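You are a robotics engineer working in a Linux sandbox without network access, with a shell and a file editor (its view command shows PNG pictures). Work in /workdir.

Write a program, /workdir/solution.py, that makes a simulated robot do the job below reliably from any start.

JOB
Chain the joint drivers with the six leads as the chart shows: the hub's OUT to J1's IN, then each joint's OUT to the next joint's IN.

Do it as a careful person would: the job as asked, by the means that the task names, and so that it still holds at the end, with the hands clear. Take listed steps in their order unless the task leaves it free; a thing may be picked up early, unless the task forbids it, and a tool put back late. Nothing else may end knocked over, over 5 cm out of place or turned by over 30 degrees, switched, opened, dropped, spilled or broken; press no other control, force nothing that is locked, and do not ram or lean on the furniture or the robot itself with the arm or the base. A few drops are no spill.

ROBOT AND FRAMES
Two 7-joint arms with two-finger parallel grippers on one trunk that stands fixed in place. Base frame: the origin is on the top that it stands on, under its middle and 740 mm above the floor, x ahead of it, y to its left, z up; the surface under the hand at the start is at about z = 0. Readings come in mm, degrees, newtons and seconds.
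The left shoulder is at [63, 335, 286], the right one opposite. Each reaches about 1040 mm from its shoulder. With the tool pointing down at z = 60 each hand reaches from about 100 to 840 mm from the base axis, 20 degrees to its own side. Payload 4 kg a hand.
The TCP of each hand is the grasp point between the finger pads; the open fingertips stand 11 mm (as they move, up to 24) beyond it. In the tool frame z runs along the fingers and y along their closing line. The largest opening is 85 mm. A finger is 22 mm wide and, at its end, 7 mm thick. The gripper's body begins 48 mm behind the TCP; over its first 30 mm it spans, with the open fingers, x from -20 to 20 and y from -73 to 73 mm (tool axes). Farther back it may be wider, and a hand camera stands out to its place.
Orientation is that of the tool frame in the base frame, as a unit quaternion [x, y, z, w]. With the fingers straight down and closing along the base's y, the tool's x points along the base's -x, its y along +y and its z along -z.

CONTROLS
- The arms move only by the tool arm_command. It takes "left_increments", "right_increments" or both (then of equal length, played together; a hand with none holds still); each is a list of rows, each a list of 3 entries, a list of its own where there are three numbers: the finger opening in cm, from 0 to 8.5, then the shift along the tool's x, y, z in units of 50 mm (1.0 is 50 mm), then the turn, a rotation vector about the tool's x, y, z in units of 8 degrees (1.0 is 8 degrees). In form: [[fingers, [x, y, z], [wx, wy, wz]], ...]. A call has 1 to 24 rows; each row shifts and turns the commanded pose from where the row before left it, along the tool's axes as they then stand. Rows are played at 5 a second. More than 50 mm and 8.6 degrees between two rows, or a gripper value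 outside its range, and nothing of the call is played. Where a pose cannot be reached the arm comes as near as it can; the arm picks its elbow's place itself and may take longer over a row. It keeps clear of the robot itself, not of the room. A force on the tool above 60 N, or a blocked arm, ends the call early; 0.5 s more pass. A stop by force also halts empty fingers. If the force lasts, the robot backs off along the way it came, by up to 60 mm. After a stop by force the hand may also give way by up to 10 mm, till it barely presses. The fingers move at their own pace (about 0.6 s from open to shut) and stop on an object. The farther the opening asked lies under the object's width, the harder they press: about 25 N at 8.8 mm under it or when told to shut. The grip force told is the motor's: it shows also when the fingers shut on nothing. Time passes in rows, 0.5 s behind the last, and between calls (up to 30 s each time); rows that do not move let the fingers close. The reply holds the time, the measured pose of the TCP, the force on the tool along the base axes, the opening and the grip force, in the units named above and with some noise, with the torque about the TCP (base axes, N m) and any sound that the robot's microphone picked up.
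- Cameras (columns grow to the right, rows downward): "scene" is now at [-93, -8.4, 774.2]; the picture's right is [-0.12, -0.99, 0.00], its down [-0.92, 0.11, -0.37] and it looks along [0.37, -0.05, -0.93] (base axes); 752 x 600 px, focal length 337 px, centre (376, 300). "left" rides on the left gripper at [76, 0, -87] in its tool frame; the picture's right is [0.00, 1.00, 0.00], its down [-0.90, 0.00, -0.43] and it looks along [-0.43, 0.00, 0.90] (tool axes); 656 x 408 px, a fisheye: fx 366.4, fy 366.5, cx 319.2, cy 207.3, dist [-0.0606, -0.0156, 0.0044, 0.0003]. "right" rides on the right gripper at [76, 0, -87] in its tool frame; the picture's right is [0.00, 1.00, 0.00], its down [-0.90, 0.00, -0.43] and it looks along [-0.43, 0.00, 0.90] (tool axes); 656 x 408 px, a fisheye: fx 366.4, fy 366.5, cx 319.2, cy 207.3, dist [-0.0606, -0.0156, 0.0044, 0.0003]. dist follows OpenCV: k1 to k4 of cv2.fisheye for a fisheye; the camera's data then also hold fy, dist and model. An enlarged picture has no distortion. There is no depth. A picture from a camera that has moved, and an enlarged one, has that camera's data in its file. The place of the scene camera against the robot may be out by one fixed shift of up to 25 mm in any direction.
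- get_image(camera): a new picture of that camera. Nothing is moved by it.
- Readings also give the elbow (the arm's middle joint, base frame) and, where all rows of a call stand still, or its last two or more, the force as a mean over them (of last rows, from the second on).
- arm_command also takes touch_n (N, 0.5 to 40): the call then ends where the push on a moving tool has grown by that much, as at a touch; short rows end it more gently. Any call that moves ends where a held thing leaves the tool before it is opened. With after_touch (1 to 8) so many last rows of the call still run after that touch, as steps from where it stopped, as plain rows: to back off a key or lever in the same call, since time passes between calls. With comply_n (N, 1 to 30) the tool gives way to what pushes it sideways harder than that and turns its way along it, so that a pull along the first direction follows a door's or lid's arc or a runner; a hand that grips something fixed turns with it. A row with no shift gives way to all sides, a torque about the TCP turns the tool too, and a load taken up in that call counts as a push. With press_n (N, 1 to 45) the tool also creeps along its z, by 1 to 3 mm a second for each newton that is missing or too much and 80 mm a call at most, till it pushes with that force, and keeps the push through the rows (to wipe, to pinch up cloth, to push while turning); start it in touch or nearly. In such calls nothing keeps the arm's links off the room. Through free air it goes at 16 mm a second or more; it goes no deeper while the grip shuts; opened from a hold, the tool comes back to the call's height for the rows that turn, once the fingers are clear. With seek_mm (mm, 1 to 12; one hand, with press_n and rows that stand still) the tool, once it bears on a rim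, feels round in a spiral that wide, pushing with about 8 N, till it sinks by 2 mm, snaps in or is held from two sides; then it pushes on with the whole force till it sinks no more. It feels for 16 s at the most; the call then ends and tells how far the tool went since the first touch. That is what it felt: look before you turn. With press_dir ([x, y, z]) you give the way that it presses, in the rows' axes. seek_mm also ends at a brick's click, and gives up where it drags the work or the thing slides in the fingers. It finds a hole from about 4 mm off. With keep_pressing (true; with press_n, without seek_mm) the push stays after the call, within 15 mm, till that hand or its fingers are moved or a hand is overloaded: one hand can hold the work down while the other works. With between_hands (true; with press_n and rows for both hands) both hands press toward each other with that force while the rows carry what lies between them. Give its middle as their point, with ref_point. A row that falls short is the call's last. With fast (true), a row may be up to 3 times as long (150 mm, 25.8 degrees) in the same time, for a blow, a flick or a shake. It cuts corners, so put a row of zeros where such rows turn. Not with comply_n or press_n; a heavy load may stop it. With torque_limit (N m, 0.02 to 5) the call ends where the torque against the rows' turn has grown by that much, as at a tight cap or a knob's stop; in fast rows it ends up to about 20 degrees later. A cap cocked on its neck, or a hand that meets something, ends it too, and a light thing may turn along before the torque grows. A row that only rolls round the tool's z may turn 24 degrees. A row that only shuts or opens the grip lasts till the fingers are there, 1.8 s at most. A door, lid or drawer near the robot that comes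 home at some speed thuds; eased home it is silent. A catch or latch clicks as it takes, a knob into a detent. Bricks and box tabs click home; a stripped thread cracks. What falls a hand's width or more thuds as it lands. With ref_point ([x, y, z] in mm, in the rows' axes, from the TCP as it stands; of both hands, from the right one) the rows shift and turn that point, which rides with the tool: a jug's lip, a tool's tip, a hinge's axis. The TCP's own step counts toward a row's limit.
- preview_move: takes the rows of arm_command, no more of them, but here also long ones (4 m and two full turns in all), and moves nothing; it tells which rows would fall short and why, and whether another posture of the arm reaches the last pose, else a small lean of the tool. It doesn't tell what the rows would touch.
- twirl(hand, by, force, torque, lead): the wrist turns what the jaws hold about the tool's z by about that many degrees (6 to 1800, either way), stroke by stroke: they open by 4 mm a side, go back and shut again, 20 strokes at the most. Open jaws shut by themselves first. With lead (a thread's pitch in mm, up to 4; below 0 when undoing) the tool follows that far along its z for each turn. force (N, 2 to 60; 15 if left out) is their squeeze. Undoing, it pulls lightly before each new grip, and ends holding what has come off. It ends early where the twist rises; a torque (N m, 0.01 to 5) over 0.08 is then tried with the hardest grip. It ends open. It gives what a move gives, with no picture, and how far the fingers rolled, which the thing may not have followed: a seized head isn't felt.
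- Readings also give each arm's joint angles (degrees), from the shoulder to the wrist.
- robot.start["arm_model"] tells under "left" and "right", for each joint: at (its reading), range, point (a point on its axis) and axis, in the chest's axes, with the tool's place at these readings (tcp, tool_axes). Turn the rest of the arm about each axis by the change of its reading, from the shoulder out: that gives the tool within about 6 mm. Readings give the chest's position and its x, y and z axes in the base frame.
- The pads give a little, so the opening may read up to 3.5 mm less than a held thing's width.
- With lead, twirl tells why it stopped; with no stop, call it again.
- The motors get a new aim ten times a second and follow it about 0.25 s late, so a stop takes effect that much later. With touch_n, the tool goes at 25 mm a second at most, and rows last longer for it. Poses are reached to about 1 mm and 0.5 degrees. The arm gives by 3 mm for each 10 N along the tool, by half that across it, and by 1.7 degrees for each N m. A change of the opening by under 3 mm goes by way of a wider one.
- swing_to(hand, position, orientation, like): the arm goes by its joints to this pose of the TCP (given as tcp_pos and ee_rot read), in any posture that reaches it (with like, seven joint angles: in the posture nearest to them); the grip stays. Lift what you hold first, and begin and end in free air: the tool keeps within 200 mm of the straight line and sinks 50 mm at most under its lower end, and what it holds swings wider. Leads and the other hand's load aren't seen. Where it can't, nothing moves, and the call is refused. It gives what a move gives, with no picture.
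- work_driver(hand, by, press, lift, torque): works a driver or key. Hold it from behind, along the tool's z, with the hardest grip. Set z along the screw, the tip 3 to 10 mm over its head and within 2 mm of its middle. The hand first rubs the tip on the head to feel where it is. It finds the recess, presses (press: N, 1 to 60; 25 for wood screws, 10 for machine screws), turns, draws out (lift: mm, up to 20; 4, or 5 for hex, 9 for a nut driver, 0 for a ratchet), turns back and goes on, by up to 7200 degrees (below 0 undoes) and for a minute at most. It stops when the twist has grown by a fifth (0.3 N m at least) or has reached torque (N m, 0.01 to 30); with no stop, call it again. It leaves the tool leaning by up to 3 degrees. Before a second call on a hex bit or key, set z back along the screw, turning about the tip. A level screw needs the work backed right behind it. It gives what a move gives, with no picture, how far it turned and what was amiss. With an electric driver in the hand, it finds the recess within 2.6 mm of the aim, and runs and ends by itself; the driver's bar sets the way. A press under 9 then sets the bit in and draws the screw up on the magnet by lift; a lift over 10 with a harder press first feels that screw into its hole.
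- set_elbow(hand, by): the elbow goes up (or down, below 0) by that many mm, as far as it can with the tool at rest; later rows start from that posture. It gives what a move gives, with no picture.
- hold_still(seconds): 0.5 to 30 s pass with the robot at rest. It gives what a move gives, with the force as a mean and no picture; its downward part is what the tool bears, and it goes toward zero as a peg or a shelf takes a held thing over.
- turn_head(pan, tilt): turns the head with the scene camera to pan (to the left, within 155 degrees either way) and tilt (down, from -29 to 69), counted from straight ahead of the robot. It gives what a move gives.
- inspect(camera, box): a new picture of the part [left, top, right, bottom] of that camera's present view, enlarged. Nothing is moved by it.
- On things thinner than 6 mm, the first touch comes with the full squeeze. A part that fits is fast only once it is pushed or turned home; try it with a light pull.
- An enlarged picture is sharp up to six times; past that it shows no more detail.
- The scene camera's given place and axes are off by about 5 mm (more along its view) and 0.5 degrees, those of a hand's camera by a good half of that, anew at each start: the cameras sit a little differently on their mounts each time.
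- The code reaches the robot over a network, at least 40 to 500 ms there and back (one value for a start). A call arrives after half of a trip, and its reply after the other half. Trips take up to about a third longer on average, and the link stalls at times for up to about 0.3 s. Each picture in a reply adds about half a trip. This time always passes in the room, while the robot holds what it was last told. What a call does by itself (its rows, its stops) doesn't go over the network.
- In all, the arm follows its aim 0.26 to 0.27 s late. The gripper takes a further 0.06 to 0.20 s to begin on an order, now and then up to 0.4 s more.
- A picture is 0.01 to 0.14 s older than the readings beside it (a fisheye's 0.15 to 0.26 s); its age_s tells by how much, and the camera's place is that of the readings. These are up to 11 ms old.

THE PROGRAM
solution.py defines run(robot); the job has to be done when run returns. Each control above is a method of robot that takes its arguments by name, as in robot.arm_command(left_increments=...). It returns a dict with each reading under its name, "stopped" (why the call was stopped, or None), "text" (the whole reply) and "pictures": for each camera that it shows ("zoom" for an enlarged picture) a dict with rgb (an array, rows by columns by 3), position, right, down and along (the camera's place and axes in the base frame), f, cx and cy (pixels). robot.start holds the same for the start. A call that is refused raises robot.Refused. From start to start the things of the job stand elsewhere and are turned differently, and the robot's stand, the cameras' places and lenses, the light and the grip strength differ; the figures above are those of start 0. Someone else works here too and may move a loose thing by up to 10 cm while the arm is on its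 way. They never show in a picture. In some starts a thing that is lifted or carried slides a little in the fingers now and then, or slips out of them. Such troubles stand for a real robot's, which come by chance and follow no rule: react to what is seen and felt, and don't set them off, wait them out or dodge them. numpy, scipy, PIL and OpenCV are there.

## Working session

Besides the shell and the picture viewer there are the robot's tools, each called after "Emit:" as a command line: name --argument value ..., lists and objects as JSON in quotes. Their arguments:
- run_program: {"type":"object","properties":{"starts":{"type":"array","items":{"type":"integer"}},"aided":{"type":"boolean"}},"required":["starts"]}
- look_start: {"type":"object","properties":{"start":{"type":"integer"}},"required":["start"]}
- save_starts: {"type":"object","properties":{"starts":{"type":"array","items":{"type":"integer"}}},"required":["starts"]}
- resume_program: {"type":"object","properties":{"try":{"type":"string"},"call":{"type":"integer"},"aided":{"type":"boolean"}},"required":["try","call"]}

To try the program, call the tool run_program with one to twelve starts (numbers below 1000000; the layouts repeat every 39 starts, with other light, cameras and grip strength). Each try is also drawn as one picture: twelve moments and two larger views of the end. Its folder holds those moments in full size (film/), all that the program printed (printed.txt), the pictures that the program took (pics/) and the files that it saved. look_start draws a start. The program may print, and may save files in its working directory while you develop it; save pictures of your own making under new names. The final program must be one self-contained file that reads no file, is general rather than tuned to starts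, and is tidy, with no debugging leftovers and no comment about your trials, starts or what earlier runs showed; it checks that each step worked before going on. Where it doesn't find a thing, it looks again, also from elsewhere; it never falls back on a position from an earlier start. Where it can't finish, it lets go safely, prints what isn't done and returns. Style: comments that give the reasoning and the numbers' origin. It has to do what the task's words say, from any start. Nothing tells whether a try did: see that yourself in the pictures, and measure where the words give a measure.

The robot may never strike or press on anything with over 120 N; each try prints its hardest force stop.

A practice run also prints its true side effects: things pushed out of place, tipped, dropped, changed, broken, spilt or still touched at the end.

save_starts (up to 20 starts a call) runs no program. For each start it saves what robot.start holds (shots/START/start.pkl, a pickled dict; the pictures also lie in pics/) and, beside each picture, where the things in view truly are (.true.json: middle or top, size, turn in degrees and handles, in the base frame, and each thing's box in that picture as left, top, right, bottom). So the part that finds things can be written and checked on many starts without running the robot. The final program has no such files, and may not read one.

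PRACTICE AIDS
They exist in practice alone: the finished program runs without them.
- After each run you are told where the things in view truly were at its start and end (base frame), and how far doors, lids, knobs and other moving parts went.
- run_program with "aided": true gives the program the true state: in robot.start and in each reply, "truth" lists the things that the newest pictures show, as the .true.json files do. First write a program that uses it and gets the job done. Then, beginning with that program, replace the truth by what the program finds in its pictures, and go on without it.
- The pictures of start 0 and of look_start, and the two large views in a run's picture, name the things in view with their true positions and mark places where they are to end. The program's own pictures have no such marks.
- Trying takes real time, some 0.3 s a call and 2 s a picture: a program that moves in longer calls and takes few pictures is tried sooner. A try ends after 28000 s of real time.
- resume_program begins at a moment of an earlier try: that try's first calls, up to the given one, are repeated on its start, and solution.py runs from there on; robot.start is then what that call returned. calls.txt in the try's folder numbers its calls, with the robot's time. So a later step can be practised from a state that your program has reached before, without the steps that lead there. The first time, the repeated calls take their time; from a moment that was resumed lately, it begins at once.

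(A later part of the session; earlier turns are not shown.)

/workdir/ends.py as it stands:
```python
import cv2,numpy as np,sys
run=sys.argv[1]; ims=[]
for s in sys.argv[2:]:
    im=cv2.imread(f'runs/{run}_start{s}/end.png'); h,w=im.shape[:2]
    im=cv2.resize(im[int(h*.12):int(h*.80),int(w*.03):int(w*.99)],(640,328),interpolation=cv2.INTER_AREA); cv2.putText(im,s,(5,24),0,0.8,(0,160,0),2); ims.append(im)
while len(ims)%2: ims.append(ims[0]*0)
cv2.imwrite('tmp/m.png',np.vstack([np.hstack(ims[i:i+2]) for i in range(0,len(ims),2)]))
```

```bash
cd /workdir && python3 sm.py 027_start43,027_start48,027_start113,027_start99 | grep -v "c[0-4]\.[0-9] g[0-9]*/-\?[0-9]*R\?n\? dir in$"
```

```text
== 027_start43
7 L395 #279 t487 l gre(169,-193,h-46,0.93) J3O c0.0 g14/0 dir seek in
8 L442 #310 t546 l pur(85,-210,h2,0.96) J4O c10.2 g14/22 stg put touch#391
10 L590 #428 t677 l pur(89,-259,h-76,0.89) J5I c10.0 g14/-20 stg put
12 L683 #491 t789 ~ ~ r red(167,269,h-23,0.87) J6I c5.0 g20/10R dir FETCH in
13 L776 #566 t932 ~ ~ l red(73,-95,h70,0.87) J5O c15.8 g75/0 stg slide(43,-114)
14 L818 #595 t991 l red(9,-111,h120,0.85) J5O c8.0 g14/0 stg ROLL
15 L857 #620 t1046 l red(88,-180,h33,0.91) J5O c3.0 g14/0R dir slide(71,-191) ROLL
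16 L926 #673 t1109 l red(78,-246,h-17,0.89) J5O c15.2 g65/0 stg slide(59,-199)
17 L972 #705 t1160 l red(44,-232,h-40,0.86) J5O c9.0 g14/-10 stg ROLL
18 L1017 #736 t1221 l red(161,-187,h14,0.86) J5O c1.5 g17/10 dir ROLL
19 L1100 #805 t1312 l red(141,-121,h43,0.82) J5O c14.5 g3/-10n stg put
20 L1138 #829 t1355 l red(81,-220,h-19,0.90) J5O c11.7 g24/-10 stg ROLL
21 L1188 #865 t1414 START-OVER ~ ~ POP#880 FETCH
22 L1229 #901 t1502 ~ ~ ~ ~ ~ ~ ~ ~ ~ ~ ~ ~ PRINT Stopped: no loose red plug can be found ~
== 027_start48
3 L180 #128 t180 r blu(176,8,h-21,0.84) J1O c15.0 g3/0R stg touch#140 high+3.2 put touch#144
4 L211 #146 t210 r blu(178,34,h-26,0.81) J1O c26.1 g-12/-20n stg put touch#163
5 L244 #165 t244 r blu(176,132,h1,0.82) J1O c47.7 g14/0n dir touch#185 seek touch#188 MISS
6 L281 #190 t291 r blu(186,131,h1,0.81) J1O c20.8 g17/-10n dir touch#204 seek high+-0.4 ->stg put
7 L320 #215 t344 START-OVER ~ ~ POP#229 FETCH in
8 L365 #249 t426 ~ ~ r blu(121,163,h-14,0.80) J1O c16.8 g45/0n stg touch#265 MISS
9 L394 #267 t457 r blu(121,158,h-16,0.78) J1O c18.8 g115/10 stg slide(103,167)
10 L424 #283 t480 r blu(100,161,h-14,0.81) J1O c2.3 g17/0 dir touch#297 MISS
11 L452 #299 t502 r blu(99,161,h-15,0.79) J1O c7.0 g14/-10 dir touch#317 MISS
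12 L486 #321 t529 START-OVER ~ ~ POP#338 FETCH in
13 L536 #360 t615 ~ ~ r blu(90,184,h-3,0.90) J1O c17.6 g-12/10n stg touch#380 seek MISS
14 L575 #388 t674 r blu(89,158,h-31,0.83) J1O c7.4 g20/10n dir touch#406 MISS
15 L607 #408 t698 r blu(89,157,h-31,0.83) J1O c13.8 g24/22n dir EASE in
16 L661 #443 t749 ~ ~ l yel(116,-24,h-51,0.83) J3I c11.0 g14/30 stg put touch#469
17 L702 #471 t802 ~ ~ r yel(188,160,h20,0.76) J2O c1.0 g14/-10 dir touch#487 slip#490
18 L735 #492 t843 r yel(168,-15,h-33,0.85) J3I c1.5 g17/10 dir in touch#516
19 L780 #520 t887 r yel(196,149,h20,0.70) J2O c3.5 g14/-20n dir ->stg touch#539 slide(176,151) put touch#544
20 L821 #546 t922 r yel(174,156,h34,0.78) J2O c0.0 g14/0 dir EASE in
25 L1052 #694 t1150 ~ ~ r red(96,139,h3,0.87) J5O c14.3 g-12/0n stg put
26 L1090 #719 t1195 r red(134,158,h14,0.92) J5O c19.2 g125/10 stg slide(109,182)
27 L1126 #741 t1224 r red(114,154,h3,0.90) J5O c16.8 g95/0 stg slide(45,164)
28 L1163 #764 t1255 r red(43,165,h12,0.94) J5O c9.8 g14/0 stg slide(24,161) FETCH touch#800
29 L1217 #802 t1334 ~ ~ l red(138,-184,h31,0.86) J5O c1.5 g17/10 dir EASE-FAIL NOT-IN put
30 L1277 #844 t1408 l red(165,-172,h41,0.84) J5O c1.5 g17/10 dir slip#860 EASE-FAIL NOT-IN put
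31 L1334 #883 t1468 l red(150,-164,h43,0.87) J5O c1.5 g17/10 dir PRINT Stopped: dev time limit ~
== 027_start113
2 L163 #125 t188 r blu(89,13,h10,0.53) J2I c23.0 g14/30 stg put touch#144
4 L250 #182 t270 r blu(111,-34,h-46,0.90) J1O c10.2 g14/22 stg put
5 L283 #202 t300 ~ ~ l blu(106,-38,h-58,0.87) J1O c17.0 g14/30 stg put touch#233
8 L425 #297 t446 l yel(182,-99,h-46,0.83) J3I c5.7 g24/-10R dir in
12 L614 #422 t628 l pur(143,-290,h-57,0.87) J5I c16.2 g65/-10 stg slide(155,-242)
13 L661 #456 t665 l pur(152,-244,h-54,0.90) J5I c9.0 g14/-10 stg put
14 L725 #506 t706 l pur(154,-238,h-42,0.92) J5I c12.7 g24/-20 stg put
15 L795 #562 t754 l pur(135,-226,h-46,0.91) J5I c8.0 g14/0 stg put
16 L861 #614 t804 l pur(118,-210,h-45,0.93) J5I c8.0 g14/0 stg put
17 L923 #662 t845 l pur(97,-199,h-51,0.89) J5I c8.0 g14/0 stg put
18 L972 #697 t886 l pur(79,-186,h-57,0.89) J5I c8.0 g14/0 stg put
19 L1022 #733 t928 l pur(94,-198,h-51,0.89) J5I c11.7 g24/10 stg put
20 L1080 #777 t979 START-OVER ~ ~ POP#790 FETCH in
21 L1129 #815 t1063 ~ ~ l pur(71,-74,h-47,0.82) J5I c43.0 g14/30 stg touch#840 slide(9,-106) put touch#845
22 L1176 #847 t1118 l pur(101,-144,h-36,0.82) J5I c19.8 g45/0Rn stg slide(116,-131)
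23 L1207 #864 t1144 l pur(110,-138,h-34,0.85) J5I c14.4 g20/0Rn dir EASE in
24 L1267 #905 t1215 ~ ~ r red(130,163,h-12,0.82) J5O c12.0 g-12/0 stg put
25 L1304 #929 t1260 r red(138,148,h0,0.82) J5O c8.1 g14/0 stg FETCH touch#960
26 L1353 #964 t1336 ~ ~ l red(138,-238,h1,0.90) J5O c13.0 g3/10 stg put
27 L1420 #1017 t1383 l red(139,-237,h0,0.92) J5O c14.5 g-12/15 stg put
28 L1461 #1044 t1417 l red(156,-236,h0,0.93) J5O c9.5 g14/0Rn dir put
29 L1553 #1122 t1483 PRINT Stopped: dev time limit ~
== 027_start99
0 L55 #51 t77 r whi(97,64,h-4,0.85) HUBO c11.0 g14/30 stg put touch#76
2 L148 #114 t176 r whi(103,-5,h-60,0.85) J1I c45.1 g115/-20n stg slide(92,11)
3 L187 #140 t215 r whi(92,11,h-58,0.88) J1I c19.0 g115/-10 stg slide(111,17)
4 L225 #164 t250 r whi(93,8,h-71,0.86) J1I c18.8 g75/-20 stg slide(162,23)
6 L321 #229 t342 ~ ~ l blu(114,-25,h36,0.99) J2I c15.2 g24/40n stg put
8 L413 #291 t441 l blu(206,-98,h-13,0.96) J1O c2.5 g14/-10n dir EASE-FAIL NOT-IN put touch#328
9 L471 #332 t506 l blu(208,99,h31,0.63) J1O c18.2 g75/10n stg slide(210,64)
10 L506 #353 t535 ~ ~ NOTSEEN
11 L556 #394 t584 START-OVER ~ ~ POP#411 FETCH in
12 L607 #435 t672 l blu(85,-84,h-66,0.86) J1O c8.6 g17/10R dir seek EASE-FAIL NOT-IN put
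13 L671 #482 t751 l blu(99,-114,h-66,0.84) J1O c3.0 g17/10n dir EASE in
14 L726 #518 t805 l yel(129,-118,h-76,0.90) J2O c1.5 g17/10 dir ROLL
15 L757 #536 t833 l yel(128,-119,h-77,0.90) J2O c9.0 g14/0R dir ROLL
16 L797 #562 t878 ~ l yel(126,-102,h-68,0.80) J2O c15.0 g24/0Rn dir touch#587 seek high+0.1 ->stg put touch#594
17 L845 #596 t943 l yel(183,-67,h-14,0.70) J3I c18.4 g55/15n stg slide(133,-116)
18 L880 #617 t979 ~ ~ r yel(66,-68,h126,0.53) J2O c22.7 g24/0 stg MISS
19 L923 #648 t1034 ~ ~ l yel(107,-142,h-66,0.72) J2O c12.0 g-12/0 stg put
20 L972 #683 t1100 l yel(141,-78,h0,0.84) J2O c12.0 g-12/0 stg put touch#706
21 L1011 #708 t1135 l yel(161,-108,h0,0.83) J2O c12.0 g-12/0 stg put
22 L1048 #731 t1168 l yel(101,-111,h0,0.84) J2O c12.0 g-12/0 stg put
23 L1090 #759 t1205 l yel(140,-78,h0,0.87) J2O c15.0 g3/10n stg put
24 L1131 #786 t1244 l yel(182,-93,h1,0.83) J2O c13.5 g-12/0n stg put
25 L1173 #814 t1282 l yel(121,-95,h0,0.85) J2O c12.0 g-12/0 stg put
26 L1215 #842 t1319 l yel(161,-110,h0,0.84) J2O c15.0 g3/10n stg put
27 L1255 #868 t1355 l yel(181,-127,h1,0.83) J2O c12.0 g-12/0 stg put
28 L1288 #887 t1385 l yel(141,-78,h0,0.87) J2O c19.0 g-12/-10 stg put
29 L1330 #915 t1422 l yel(141,-125,h0,0.84) J2O c12.0 g-12/0 stg put
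30 L1367 #938 t1455 l yel(81,-110,h0,0.87) J2O c12.0 g-12/0 stg put
31 L1404 #961 t1487 l yel(120,-95,h0,0.84) J2O c15.1 g3/10n stg PRINT Stopped: dev time limit ~
```

```bash
cd /workdir && python3 sm.py 027_start47,027_start49,027_start52,027_start26 | grep -v "c[0-4]\.[0-9] g[0-9]*/-\?[0-9]*R\?n\? dir in$"; cat src/dev.py; cat mo.py
```

```text
== 027_start47
2 L129 #93 t136 r blu(101,61,h6,0.78) J2I c10.2 g14/22 stg put
3 L164 #115 t167 r blu(123,68,h0,0.84) J2I c1.5 g17/10 dir in touch#141
4 L215 #149 t212 ~ ~ l blu(114,-1,h-58,0.78) J1O c12.0 g14/40 stg put touch#176
6 L301 #205 t301 l yel(117,-26,h17,0.86) J2O c10.2 g14/22 stg put
7 L336 #227 t334 l yel(162,-27,h0,0.86) J2O c1.5 g17/10 dir in touch#255
11 L517 #343 t500 l pur(156,-278,h14,0.91) J4O c6.2 g24/15R dir in
12 L562 #372 t548 l pur(143,-243,h-59,0.91) J5I c8.0 g14/0 stg put
14 L675 #455 t624 ~ ~ r red(193,215,h23,0.93) J5O c14.5 g45/0 stg put
15 L715 #482 t671 r red(163,196,h2,0.91) J5O c5.4 g24/22n dir FETCH in ~ ~
16 L784 #532 t767 l red(149,-134,h34,0.91) J6I c0.0 g14/0 dir in ~ ~ ~
== 027_start49
1 L79 #59 t121 r whi(106,53,h-57,0.79) J1I c15.8 g75/0 stg slide(99,103)
2 L110 #77 t154 r whi(93,98,h-63,0.79) J1I c0.2 g14/0 dir MISS
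5 L214 #136 t263 r blu(176,10,h-27,0.87) J1O c15.8 g45/15 stg MISS
6 L239 #150 t286 r blu(176,9,h-27,0.87) J1O c18.4 g65/22 stg slide(171,-9)
12 L472 #288 t536 l pur(170,-338,h-11,0.87) J4O c12.5 g14/15R stg put
13 L508 #311 t580 l pur(163,-218,h8,0.94) J4O c0.0 g14/0 dir EASE in
14 L558 #342 t639 l pur(135,-298,h-63,0.90) J5I c16.8 g55/-20 stg slide(152,-251)
15 L597 #368 t675 l pur(155,-248,h-54,0.93) J5I c9.0 g14/-10 stg put
16 L659 #416 t723 l pur(122,-222,h-48,0.93) J5I c8.0 g14/0 stg put
17 L717 #460 t771 l pur(104,-212,h-55,0.92) J5I c8.0 g14/0 stg put
18 L755 #484 t810 l pur(84,-201,h-63,0.91) J5I c8.0 g14/0 stg put
20 L835 #533 t901 ~ ~ r red(128,201,h-0,0.92) J5O c11.7 g20/-10n stg slide(110,210) FETCH
21 L873 #556 t947 r red(111,209,h1,0.92) J5O c9.0 g14/10 stg FETCH touch#589
22 L922 #591 t1024 ~ ~ l red(142,-222,h27,0.89) J5O c4.5 g17/10R dir seek EASE-FAIL NOT-IN put
23 L990 #641 t1126 l red(178,-231,h14,0.73) J5O c3.0 g14/0R dir EASE in
24 L1049 #681 t1206 l red(65,-150,h51,0.93) J6I c2.5 g17/0n dir slide(53,-165) in ~ ~ ~
== 027_start52
2 L128 #92 t137 r blu(96,62,h-3,0.75) J2I c11.0 g14/30 stg put
4 L214 #148 t216 r blu(93,10,h-3,0.64) J1O c11.0 g14/30 stg touch#164 high+1.4 put touch#168
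11 L508 #332 t478 l pur(130,-251,h-63,0.89) J5I c9.0 g14/-10 stg put
12 L552 #363 t508 l pur(136,-234,h-58,0.90) J5I c8.0 g14/0 stg put
14 L659 #439 t581 ~ ~ r red(131,215,h-18,0.87) J5O c12.0 g-12/0 stg put
15 L721 #488 t622 r red(132,216,h-18,0.87) J5O c19.0 g-12/10 stg put
16 L760 #513 t655 r red(141,197,h0,0.93) J5O c3.9 g24/22 dir FETCH in ~ ~
17 L830 #564 t755 l red(161,-125,h36,0.89) J6I c1.4 g14/-10 dir slide(145,-137) in ~ ~ ~
== 027_start26
10 L529 #365 t526 ~ ~ r red(104,205,h-14,0.89) J5O c12.0 g-12/0 stg put
11 L565 #388 t568 r red(141,196,h0,0.93) J5O c3.9 g24/22 dir FETCH in ~ ~
12 L636 #440 t671 l red(209,-199,h-6,0.82) J6I c2.5 g14/-10n dir slip#459 ->stg ROLL
13 L670 #461 t698 l red(209,-199,h0,0.82) J6I c7.5 g14/0n dir ROLL touch#489 touch#490
14 L715 #492 t730 l red(207,-196,h2,0.79) J6I c15.2 g45/10 stg MISS
15 L746 #511 t753 l red(207,-196,h0,0.80) J6I c4.7 g24/0 dir ROLL
16 L787 #538 t786 l red(207,-196,h1,0.77) J6I c10.7 g24/-20 dir ROLL
17 L823 #560 t816 l red(206,-196,h0,0.82) J6I c17.7 g24/0R dir ROLL
18 L860 #583 t851 l red(207,-196,h0,0.78) J6I c20.2 g65/15n stg slide(187,-191)
19 L899 #608 t885 START-OVER ~ ~ POP#625 FETCH in ~ ~
20 L954 #652 t985 l red(147,-118,h41,0.92) J6I c1.5 g17/-10 dir slide(132,-131) in ~ ~ ~


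# ======================= DEV ONLY =======================
import pickle, time, traceback, builtins
np.set_printoptions(precision=1, suppress=True, linewidth=250)
_LOG = open('dev.log', 'w')
def _log(*a):
    builtins.print(*a, file=_LOG, flush=True)
def print(*a):
    _log('PRINT', *a); builtins.print(*a)
def _f(v):
    if isinstance(v, Plug): return f'{(v.colour or "-")[:3]}({v.x:.1f},{v.y:.1f},{v.z:.0f},h{v.heading:.1f},s{v.score:.2f})'
    if isinstance(v, Pose): return f'P({v.point[0]:.1f},{v.point[1]:.1f},{v.point[2]:.1f},y{v.yaw:.0f},p{v.pitch:.0f})'
    if isinstance(v, Move): return f'M({v.cost:.1f} {v.arm.hand} {_f(v.plug)} {v.socket} {_f(v.grip)} {v.direct})'
    if isinstance(v, Clutter): return 'C:' + _f(v.plug)
    if isinstance(v, Grip): return 'G'+str(tuple(v[:4]))+(f'+{v.high:.1f}' if v.high else '')
    if isinstance(v, Arm): return v.hand
    if isinstance(v, (PlugFinder, Picture, Job)): return '_'
    if isinstance(v, Row): return f'Row({v.middle},{v.yaw:.2f})'
    if isinstance(v, (list, tuple)): return '[' + ' '.join(map(_f, v)) + ']'
    if isinstance(v, (float, np.floating)): return f'{v:.1f}'
    return str(v)
class _Robot:
    def __init__(s, r):
        s._r = r; s.start = r.start; s.Refused = r.Refused; s.n = 0; s.t = 0; s.stops = []; s.pops = 0; s.cut = False
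    def __getattr__(s, name):
        fn = getattr(s._r, name)
        def call(**kw):
            s.n += 1
            if s.t > DEV_LIMIT and not s.cut:
                s.cut = True; raise GaveUp('dev time limit')
            try: r = fn(**kw)
            except s.Refused as e:
                _log(f'   #{s.n} {name} REFUSED {e}'); raise
            h = kw.get('hand') or ('left' if 'left_increments' in kw else 'right')
            if 't' in r and h + '_tcp_pos' in r:
                s.t = r['t']
                extra = [l for l in r['text'].split('\n') if not l.startswith(('t:', 'left', 'right', 'chest', 'head'))]
                s.pops += 'pop' in r['text']
                _log(f'   #{s.n} t{r["t"]:.0f} {name[:5]} {h[0]}', {k: v for k, v in kw.items() if k in ('touch_n', 'press_n', 'seek_mm')} or '', np.array(r[h + '_tcp_pos']), 'F', np.array(r[h + '_contact_force']), 'w', r[h + '_grip_width'], 'q', np.round(r[h + '_joint angles']).astype(int), r['stopped'] or '', ' / '.join(extra)[:200])
            elif name == 'preview_move':
                _log(f'   #{s.n} preview {h[0]}', r['text'][:200].replace('\n', ' / '))
            else:
                _log(f'   #{s.n} {name} {kw}')
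            return r
        return call
_count = {}
def _trace(cls, name):
    fn = getattr(cls, name)
    def w(*a, **k):
        _log('>', name, *map(_f, a[1:]), k or '')
        r = fn(*a, **k)
        _log('<', name, _f(r))
        _count[name] = _count.get(name, 0) + 1
        return r
    setattr(cls, name, w)
for _n in DEV_TRACE:
    if hasattr(Job, _n): _trace(Job, _n)
_run = run
_init = Job.__init__
def _keep(self, robot):
    global _job
    _job = self; _init(self, robot)
Job.__init__ = _keep
def run(robot):
    r = _Robot(robot)
    try:
        _run(r)
    except Exception:
        _log(traceback.format_exc()); builtins.print(traceback.format_exc()[-600:])
    try:
        _log('ROW', _f(_job.row), [a.camera_error for a in _job.arms])
        z = robot.inspect(camera='scene', box=[200, 190, 560, 450])['pictures']['zoom']['rgb']
        cv2.imwrite('end.png', np.asarray(z)[:, :, ::-1])
    except Exception:
        _log(traceback.format_exc())
    builtins.print('seated', len(_job.seated), 'pops', r.pops, 't', int(r.t), *[f'{k}:{v}' for k, v in _count.items() if k in ('plug_in', 'insert', 'put_down', 'slide_out', 'push_home', 'fetch', 'start_over')], 'tried', len(_job.tried))
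import sys,cv2,numpy as np,glob,re
# mo.py RUN n n n ... : montage of the pictures taken at these dev.log call numbers (nearest later picture)
run=sys.argv[1]
log=[int(m.group(1)) for m in re.finditer(r'#(\d+) (?:get_image|inspect)',open(f'runs/{run}/dev.log').read())]
pics=[f for f in sorted(glob.glob(f'runs/{run}/pics/*.png'),key=lambda f:int(f.split('/')[-1].split('_')[0])) if not f.split('/')[-1].startswith('000')]
ims=[]
for n in map(int,sys.argv[2:]):
    i=next(i for i,k in enumerate(log) if k>=n)
    im=cv2.resize(cv2.imread(pics[i]),(656,408),interpolation=cv2.INTER_AREA); cv2.putText(im,f'#{log[i]}',(5,400),0,0.7,(0,255,0),2); ims.append(im); print(log[i],pics[i])
if len(ims)%2: ims.append(ims[0]*0)
cv2.imwrite('tmp/m.png',np.vstack([np.hstack(ims[i:i+2]) for i in range(0,len(ims),2)]))
```

```bash
cd /workdir && python3 ends.py 027 43 48 113 99 && cp tmp/m.png tmp/m1.png; python3 mo.py 027_start43 566 595 620 673 736 865
```

```text
567 runs/027_start43/pics/622_right.png
601 runs/027_start43/pics/657_left.png
628 runs/027_start43/pics/685_left.png
680 runs/027_start43/pics/738_left.png
744 runs/027_start43/pics/804_left.png
915 runs/027_start43/pics/978_left.png
```

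View /workdir/tmp/m1.png

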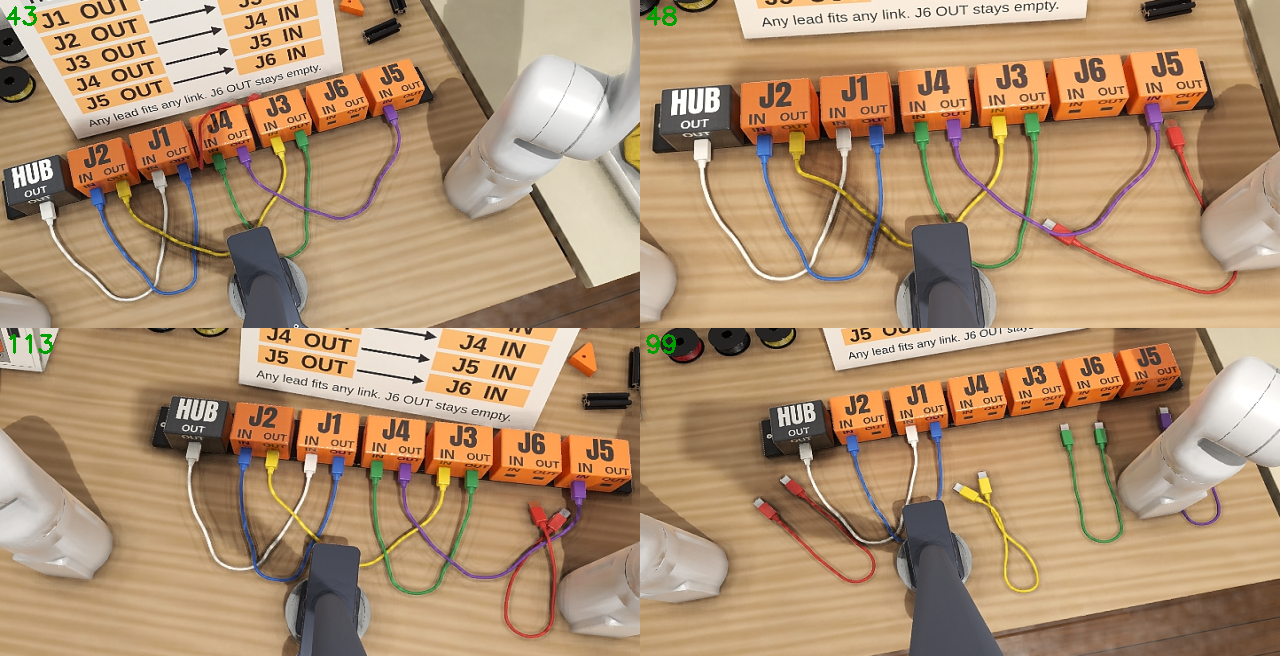

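View /workdir/tmp/m.png

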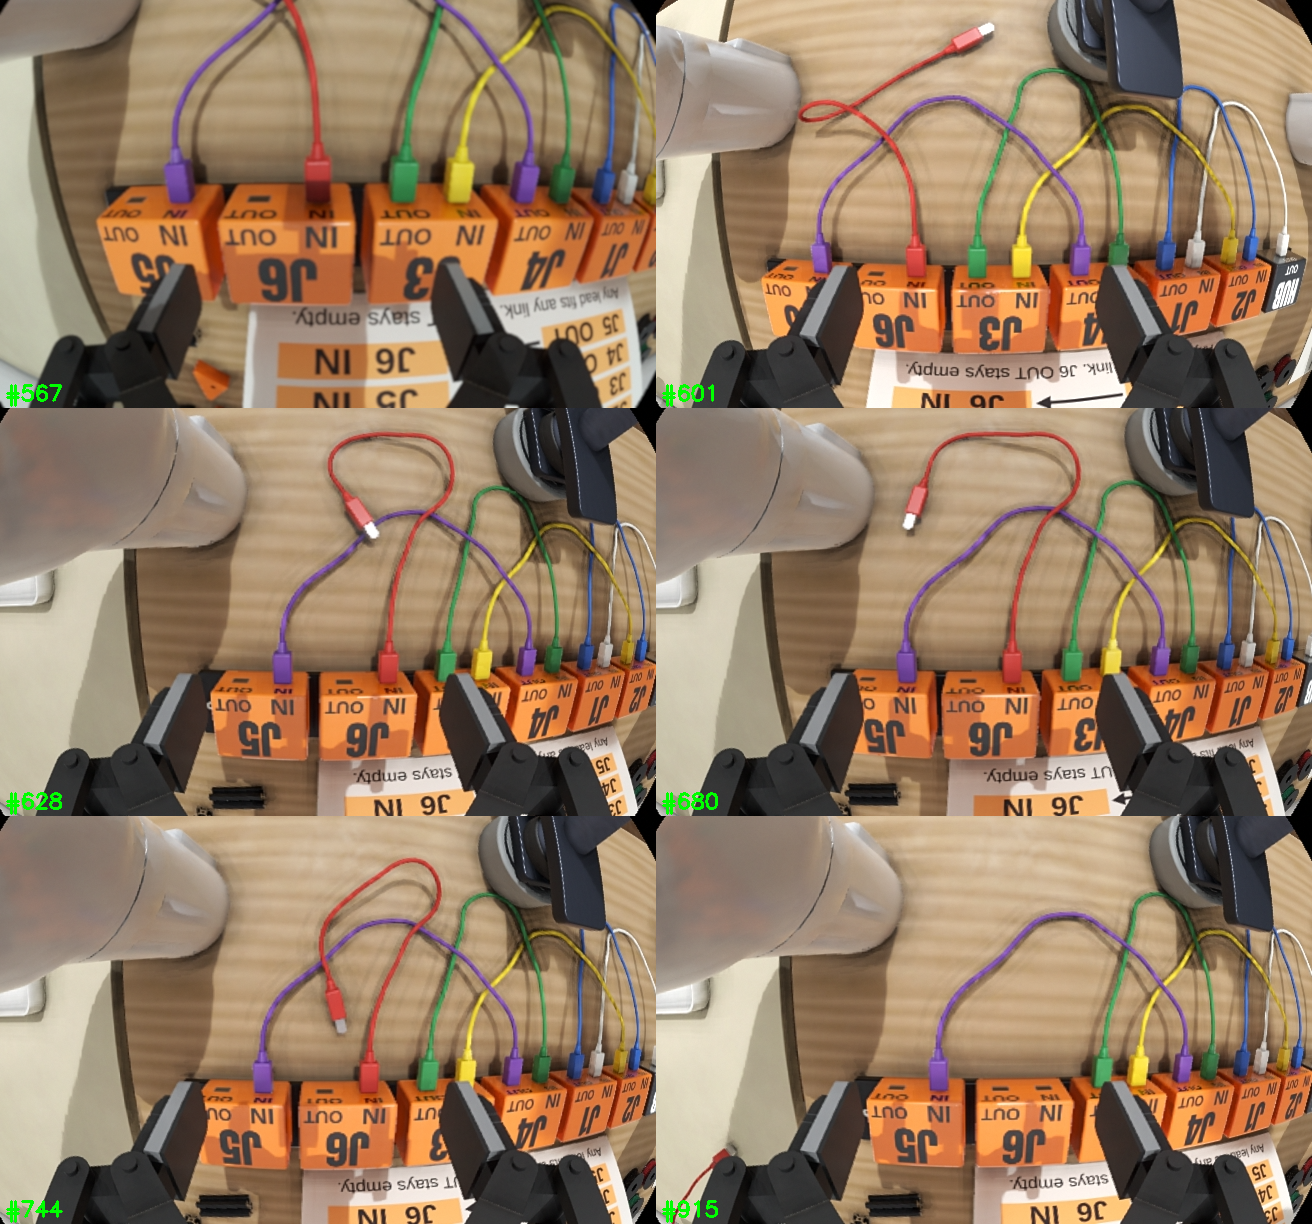

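```bash
cd /workdir && sed -n 1188,1260p runs/027_start43/dev.log | cut -c1-230
```

```text
> start_over [[J5 OUT] [J6 IN]] 
> take_hold [J6 IN] 0.0 right 
   #866 t1416 arm_c l  [ 129.4 -139.6  200.7] F [0.2 0.1 1.2] w 21.9 q [ 88  14  12 137  29 -19  77]  
   #867 t1417 arm_c l  [ 129.3 -139.7  200.2] F [ 0.  -0.8 -0.1] w 21.9 q [ 88  14  12 137  29 -19  77]  
   #868 t1419 arm_c l  [ 133.9 -139.4  199.8] F [-0.1  0.7 -0.2] w 21.9 q [ 87  15  12 138  28 -20  78]  
   #869 t1424 arm_c l  [233.6 -32.8 380. ] F [0.4 0.1 0.5] w 21.9 q [ 27  18 -53  78  15  90 101]  
   #870 t1425 arm_c l  [233.9 -32.8 379.9] F [-1.2  0.   0.5] w 21.9 q [ 27  18 -53  78  15  90 101]  
   #871 t1426 arm_c l  [229.4 -29.3 379.4] F [-0.6  0.3 -0.3] w 21.9 q [ 27  18 -53  79  14  90 102]  
   #872 t1430 swing l  [329.8 600.5 380. ] F [-0.2  0.   0.1] w 21.9 q [-49  10  -5  83   1  88 135]  
   #873 t1436 swing r  [229.8   0.6 339.6] F [-0.3  0.7 -1. ] w 84.7 q [ 57   8  -7  91   1  80 116]  
   #874 preview r every row is in reach
   #875 t1440 arm_c r  [ 204.4 -165.4  122.8] F [-0.1  0.  -0.3] w 21.3 q [ 41  13   2 136 -11  40 150]  
   #876 t1441 arm_c r  [ 204.8 -165.   123.1] F [ 0.4 -0.6  1.2] w 21.3 q [ 41  13   2 136 -11  40 150]  
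   #877 t1442 arm_c r  [ 206.9 -163.5  120.5] F [-0.3  0.5  0.2] w 21.3 q [ 41  14   2 135 -11  40 150]  
   #878 t1446 arm_c r {'touch_n': 6} [ 196.8 -164.5   60.2] F [ 0.  -0.3 -0.1] w 21.3 q [ 39  24  -2 141 -15  23 154]  
   #879 t1448 arm_c r  [ 196.6 -164.4   58.9] F [-0.4  0.2 -1.3] w 15.4 q [ 41  25   0 141 -17  23 156]  
< take_hold G(24, 10, False, False)
   #880 t1450 arm_c r  [ 180.2 -163.8   59.2] F [-0.6  0.1  0.4] w 14.9 q [ 42  24  -1 143 -18  21 154]  heard: pop
   #881 t1452 arm_c r  [ 180.3 -163.8   59.2] F [ 0.2 -0.4 -0.3] w 14.9 q [ 42  24  -1 143 -18  21 154]  
   #882 t1453 arm_c r  [ 178.4 -164.6   60.6] F [-0.7  0.2 -0.4] w 14.9 q [ 44  24  -1 144 -18  21 153]  
> fetch M(0.0 right red(199.1,-163.9,40,h0.0,s1.00) ('J6', 'IN') G(24, 10, False, False) True) [[J5 OUT] [J6 IN]] 
   #883 preview r every row is in reach
   #884 t1460 arm_c r {'touch_n': 7} [ 179.5 -163.7  179.3] F [ 0.3  0.2 -0.5] w 14.9 q [ 46   2   2 133  -8  53 142]  
   #885 t1466 arm_c r {'touch_n': 7} [ 181.2 -164.4  298.2] F [ 0.4 -0.1 -0.4] w 14.9 q [ 45  -8   1 116  -6  79 138]  
   #886 t1472 arm_c r {'touch_n': 7} [ 182.6 -164.   416.5] F [-0.2  0.2  0.1] w 14.9 q [ 45 -10   1  96  -6 101 135]  
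   #887 t1474 arm_c r {'touch_n': 7} [ 182.7 -164.7  431. ] F [ 0.   0.3 -0.7] w 14.9 q [ 45 -10   1  93  -6 104 135]  
   #888 t1475 arm_c r  [ 182.6 -164.7  430.9] F [-0.1  0.9  0.1] w 14.9 q [ 45 -10   1  93  -6 104 135]  
   #889 t1476 arm_c r {'touch_n': 7} [ 179.5 -163.7  431.6] F [ 0.5 -0.4  0. ] w 14.9 q [ 45 -10   1  93  -7 104 135]  
   #890 t1479 arm_c r  [ 135.8 -120.   431.7] F [ 0.3  0.3 -0.6] w 14.9 q [ 49  -9  -7  92 -10 102 123]  
   #891 t1480 arm_c r  [ 135.8 -120.2  431.8] F [0.2 0.  0.5] w 14.9 q [ 49  -9  -7  92 -10 102 123]  
   #892 t1481 arm_c r  [ 136.3 -122.5  430.7] F [0.7 0.4 0.1] w 14.9 q [ 49  -9  -7  93 -10 102 123]  
   #893 t1484 arm_c r  [ 136.2 -122.5  430.8] F [-0.7 -0.6 -0.6] w 14.9 q [ 49  -9  -7  93 -10 102 123]  
   #894 t1490 arm_c r  [ 164.3 -125.3  160.1] F [ 0.2  0.3 -0.3] w 14.9 q [ 46   8  -7 132 -10  47 134]  
   #895 t1492 arm_c r  [ 179.3 -125.2   90.4] F [-0.1  0.1 -0.7] w 14.9 q [ 46  20  -4 136 -12  31 140]  
   #896 t1494 arm_c r  [ 179.4 -125.    90.6] F [-0.4 -0.6  0.2] w 14.9 q [ 46  20  -4 136 -12  31 140]  
   #897 t1495 arm_c r  [ 179.1 -121.1   93.8] F [-0.3 -0.2 -1.1] w 14.9 q [ 47  19  -4 136 -12  32 140]  
< fetch M(0.0 right red(199.1,-121.9,72,h0.0,s1.00) ('J6', 'IN') G(24, 10, False, False) True)
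   #898 t1497 arm_c r  [ 178.6 -161.8   93.2] F [ 0.1  0.3 -1.1] w 14.9 q [ 40  17  -5 141 -12  30 146]  
   #899 t1498 arm_c r  [ 178.5 -161.8   93.1] F [-0.8 -0.1 -0.5] w 14.9 q [ 40  17  -5 141 -12  30 146]  
   #900 t1499 arm_c r  [ 179.4 -164.5   94. ] F [-0.3 -0.4 -0.1] w 14.9 q [ 40  17  -4 141 -11  30 146]  
   #901 t1502 arm_c r {'touch_n': 7} [ 179.5 -164.5   63.7] F [-0.5 -0.3 -0.1] w 14.9 q [ 39  23  -6 143 -12  22 147]  
> plug_in [[J5 OUT] [J6 IN]] 
> locate red 
   #903 t1504 arm_c r  [ 180.4 -164.1  200.6] F [-0.2  0.3 -0.2] w 14.9 q [ 41   0  -3 130  -8  58 141]  
   #904 t1505 arm_c r  [ 180.4 -164.1  200.5] F [ 0.1 -0.1 -0.1] w 14.9 q [ 41   0  -3 130  -8  58 141]  
   #905 t1506 arm_c r  [ 178.1 -163.1  230.1] F [ 0.2 -0.1 -0.3] w 14.9 q [ 40  -3  -3 126  -8  64 141]  
   #906 t1509 arm_c r  [265.2 -29.9 379.2] F [ 0.3 -0.2  0. ] w 14.9 q [ 47   7 -10  86   2  87 123]  
   #907 t1510 arm_c r  [265.3 -30.  379.3] F [-0.1 -0.2 -0.2] w 14.9 q [ 47   7 -10  86   2  87 123]  
   #908 t1512 arm_c r  [269.7 -30.4 380.1] F [-0.6  0.1 -1. ] w 14.9 q [ 46   7 -10  85   1  87 124]  
   #909 t1517 swing r  [ 329.6 -600.1  379.7] F [ 0.2 -0.4 -0.8] w 15.2 q [-44   9   1  83   0  88 136]  
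   #910 t1523 swing l  [230.1  -0.2 339.8] F [-0.1  0.1  0. ] w 21.9 q [ 59   9  -4  91   1  80 117]  
   #911 preview l every row is in reach
   #912 t1526 arm_c l  [ 161.6 -221.5  218.2] F [0.  0.4 0.4] w 84.7 q [ 67  42  -9  65  -9  78 108]  
   #913 t1528 arm_c l  [ 161.8 -221.4  218.4] F [-0.8 -0.4 -0.4] w 84.7 q [ 67  42  -9  65  -9  78 108]  
   #914 t1529 arm_c l  [ 162.5 -218.9  215.9] F [ 0.  -0.1  0.6] w 84.7 q [ 67  42  -9  65  -8  78 108]  
   #915 get_image {'camera': 'left'}
   #916 preview l every row is in reach
   #917 t1532 arm_c l  [ 212.7 -279.1  232.6] F [0.1 0.3 0.2] w 84.7 q [ 76  48  -1  46   1  86 104]  
   #918 get_image {'camera': 'left'}
   #919 preview l every row is in reach
   #920 t1536 arm_c l  [ 161.9 -158.9  205. ] F [-0.8 -0.3  0.1] w 84.7 q [ 52  43 -14  74 -22  81 122]  
   #921 get_image {'camera': 'left'}
   #922 preview l every row is in reach
   #923 t1539 arm_c l  [ 161.8 -148.5  214.5] F [-0.8  0.2  0.9] w 84.7 q [ 63  33 -10  81  -9  71 112]  
   #924 t1540 arm_c l  [ 161.8 -148.5  214.4] F [ 0.5 -0.7  0.2] w 84.7 q [ 63  33 -10  81  -9  71 112]  
   #925 t1541 arm_c l  [ 161.6 -150.1  217.2] F [-0.1 -0.5 -0.3] w 84.7 q [ 63  33 -10  81  -9  72 112]  
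   #926 get_image {'camera': 'left'}
   #927 preview l every row is in reach
   #928 t1545 arm_c l  [ 180.6 -248.1  224.1] F [-0.3 -0.9 -0.4] w 84.7 q [ 68  46  -8  54  -8  84 108]  
   #929 t1546 arm_c l  [ 180.6 -247.9  224.2] F [-0.4  0.5 -0.1] w 84.7 q [ 68  46  -8  54  -8  84 108]  
   #930 t1547 arm_c l  [ 182.1 -250.8  220.5] F [-0.3 -0.4 -0.5] w 84.7 q [ 67  47  -8  53  -8  85 108]  
   #931 get_image {'camera': 'left'}
   #932 preview l every row is in reach
```

```bash
cd /workdir && python3 mo.py 027_start99 520 570 600 620 655 690 && cp tmp/m.png tmp/m1.png; python3 mo.py 027_start113 456 510 620 740 970 1050
```

```text
522 runs/027_start99/pics/571_left.png
572 runs/027_start99/pics/623_left.png
601 runs/027_start99/pics/654_left.png
621 runs/027_start99/pics/674_left.png
657 runs/027_start99/pics/711_right.png
693 runs/027_start99/pics/748_left.png
464 runs/027_start113/pics/512_left.png
510 runs/027_start113/pics/559_left.png
620 runs/027_start113/pics/671_left.png
741 runs/027_start113/pics/795_left.png
977 runs/027_start113/pics/1038_left.png
1050 runs/027_start113/pics/1112_left.png
```

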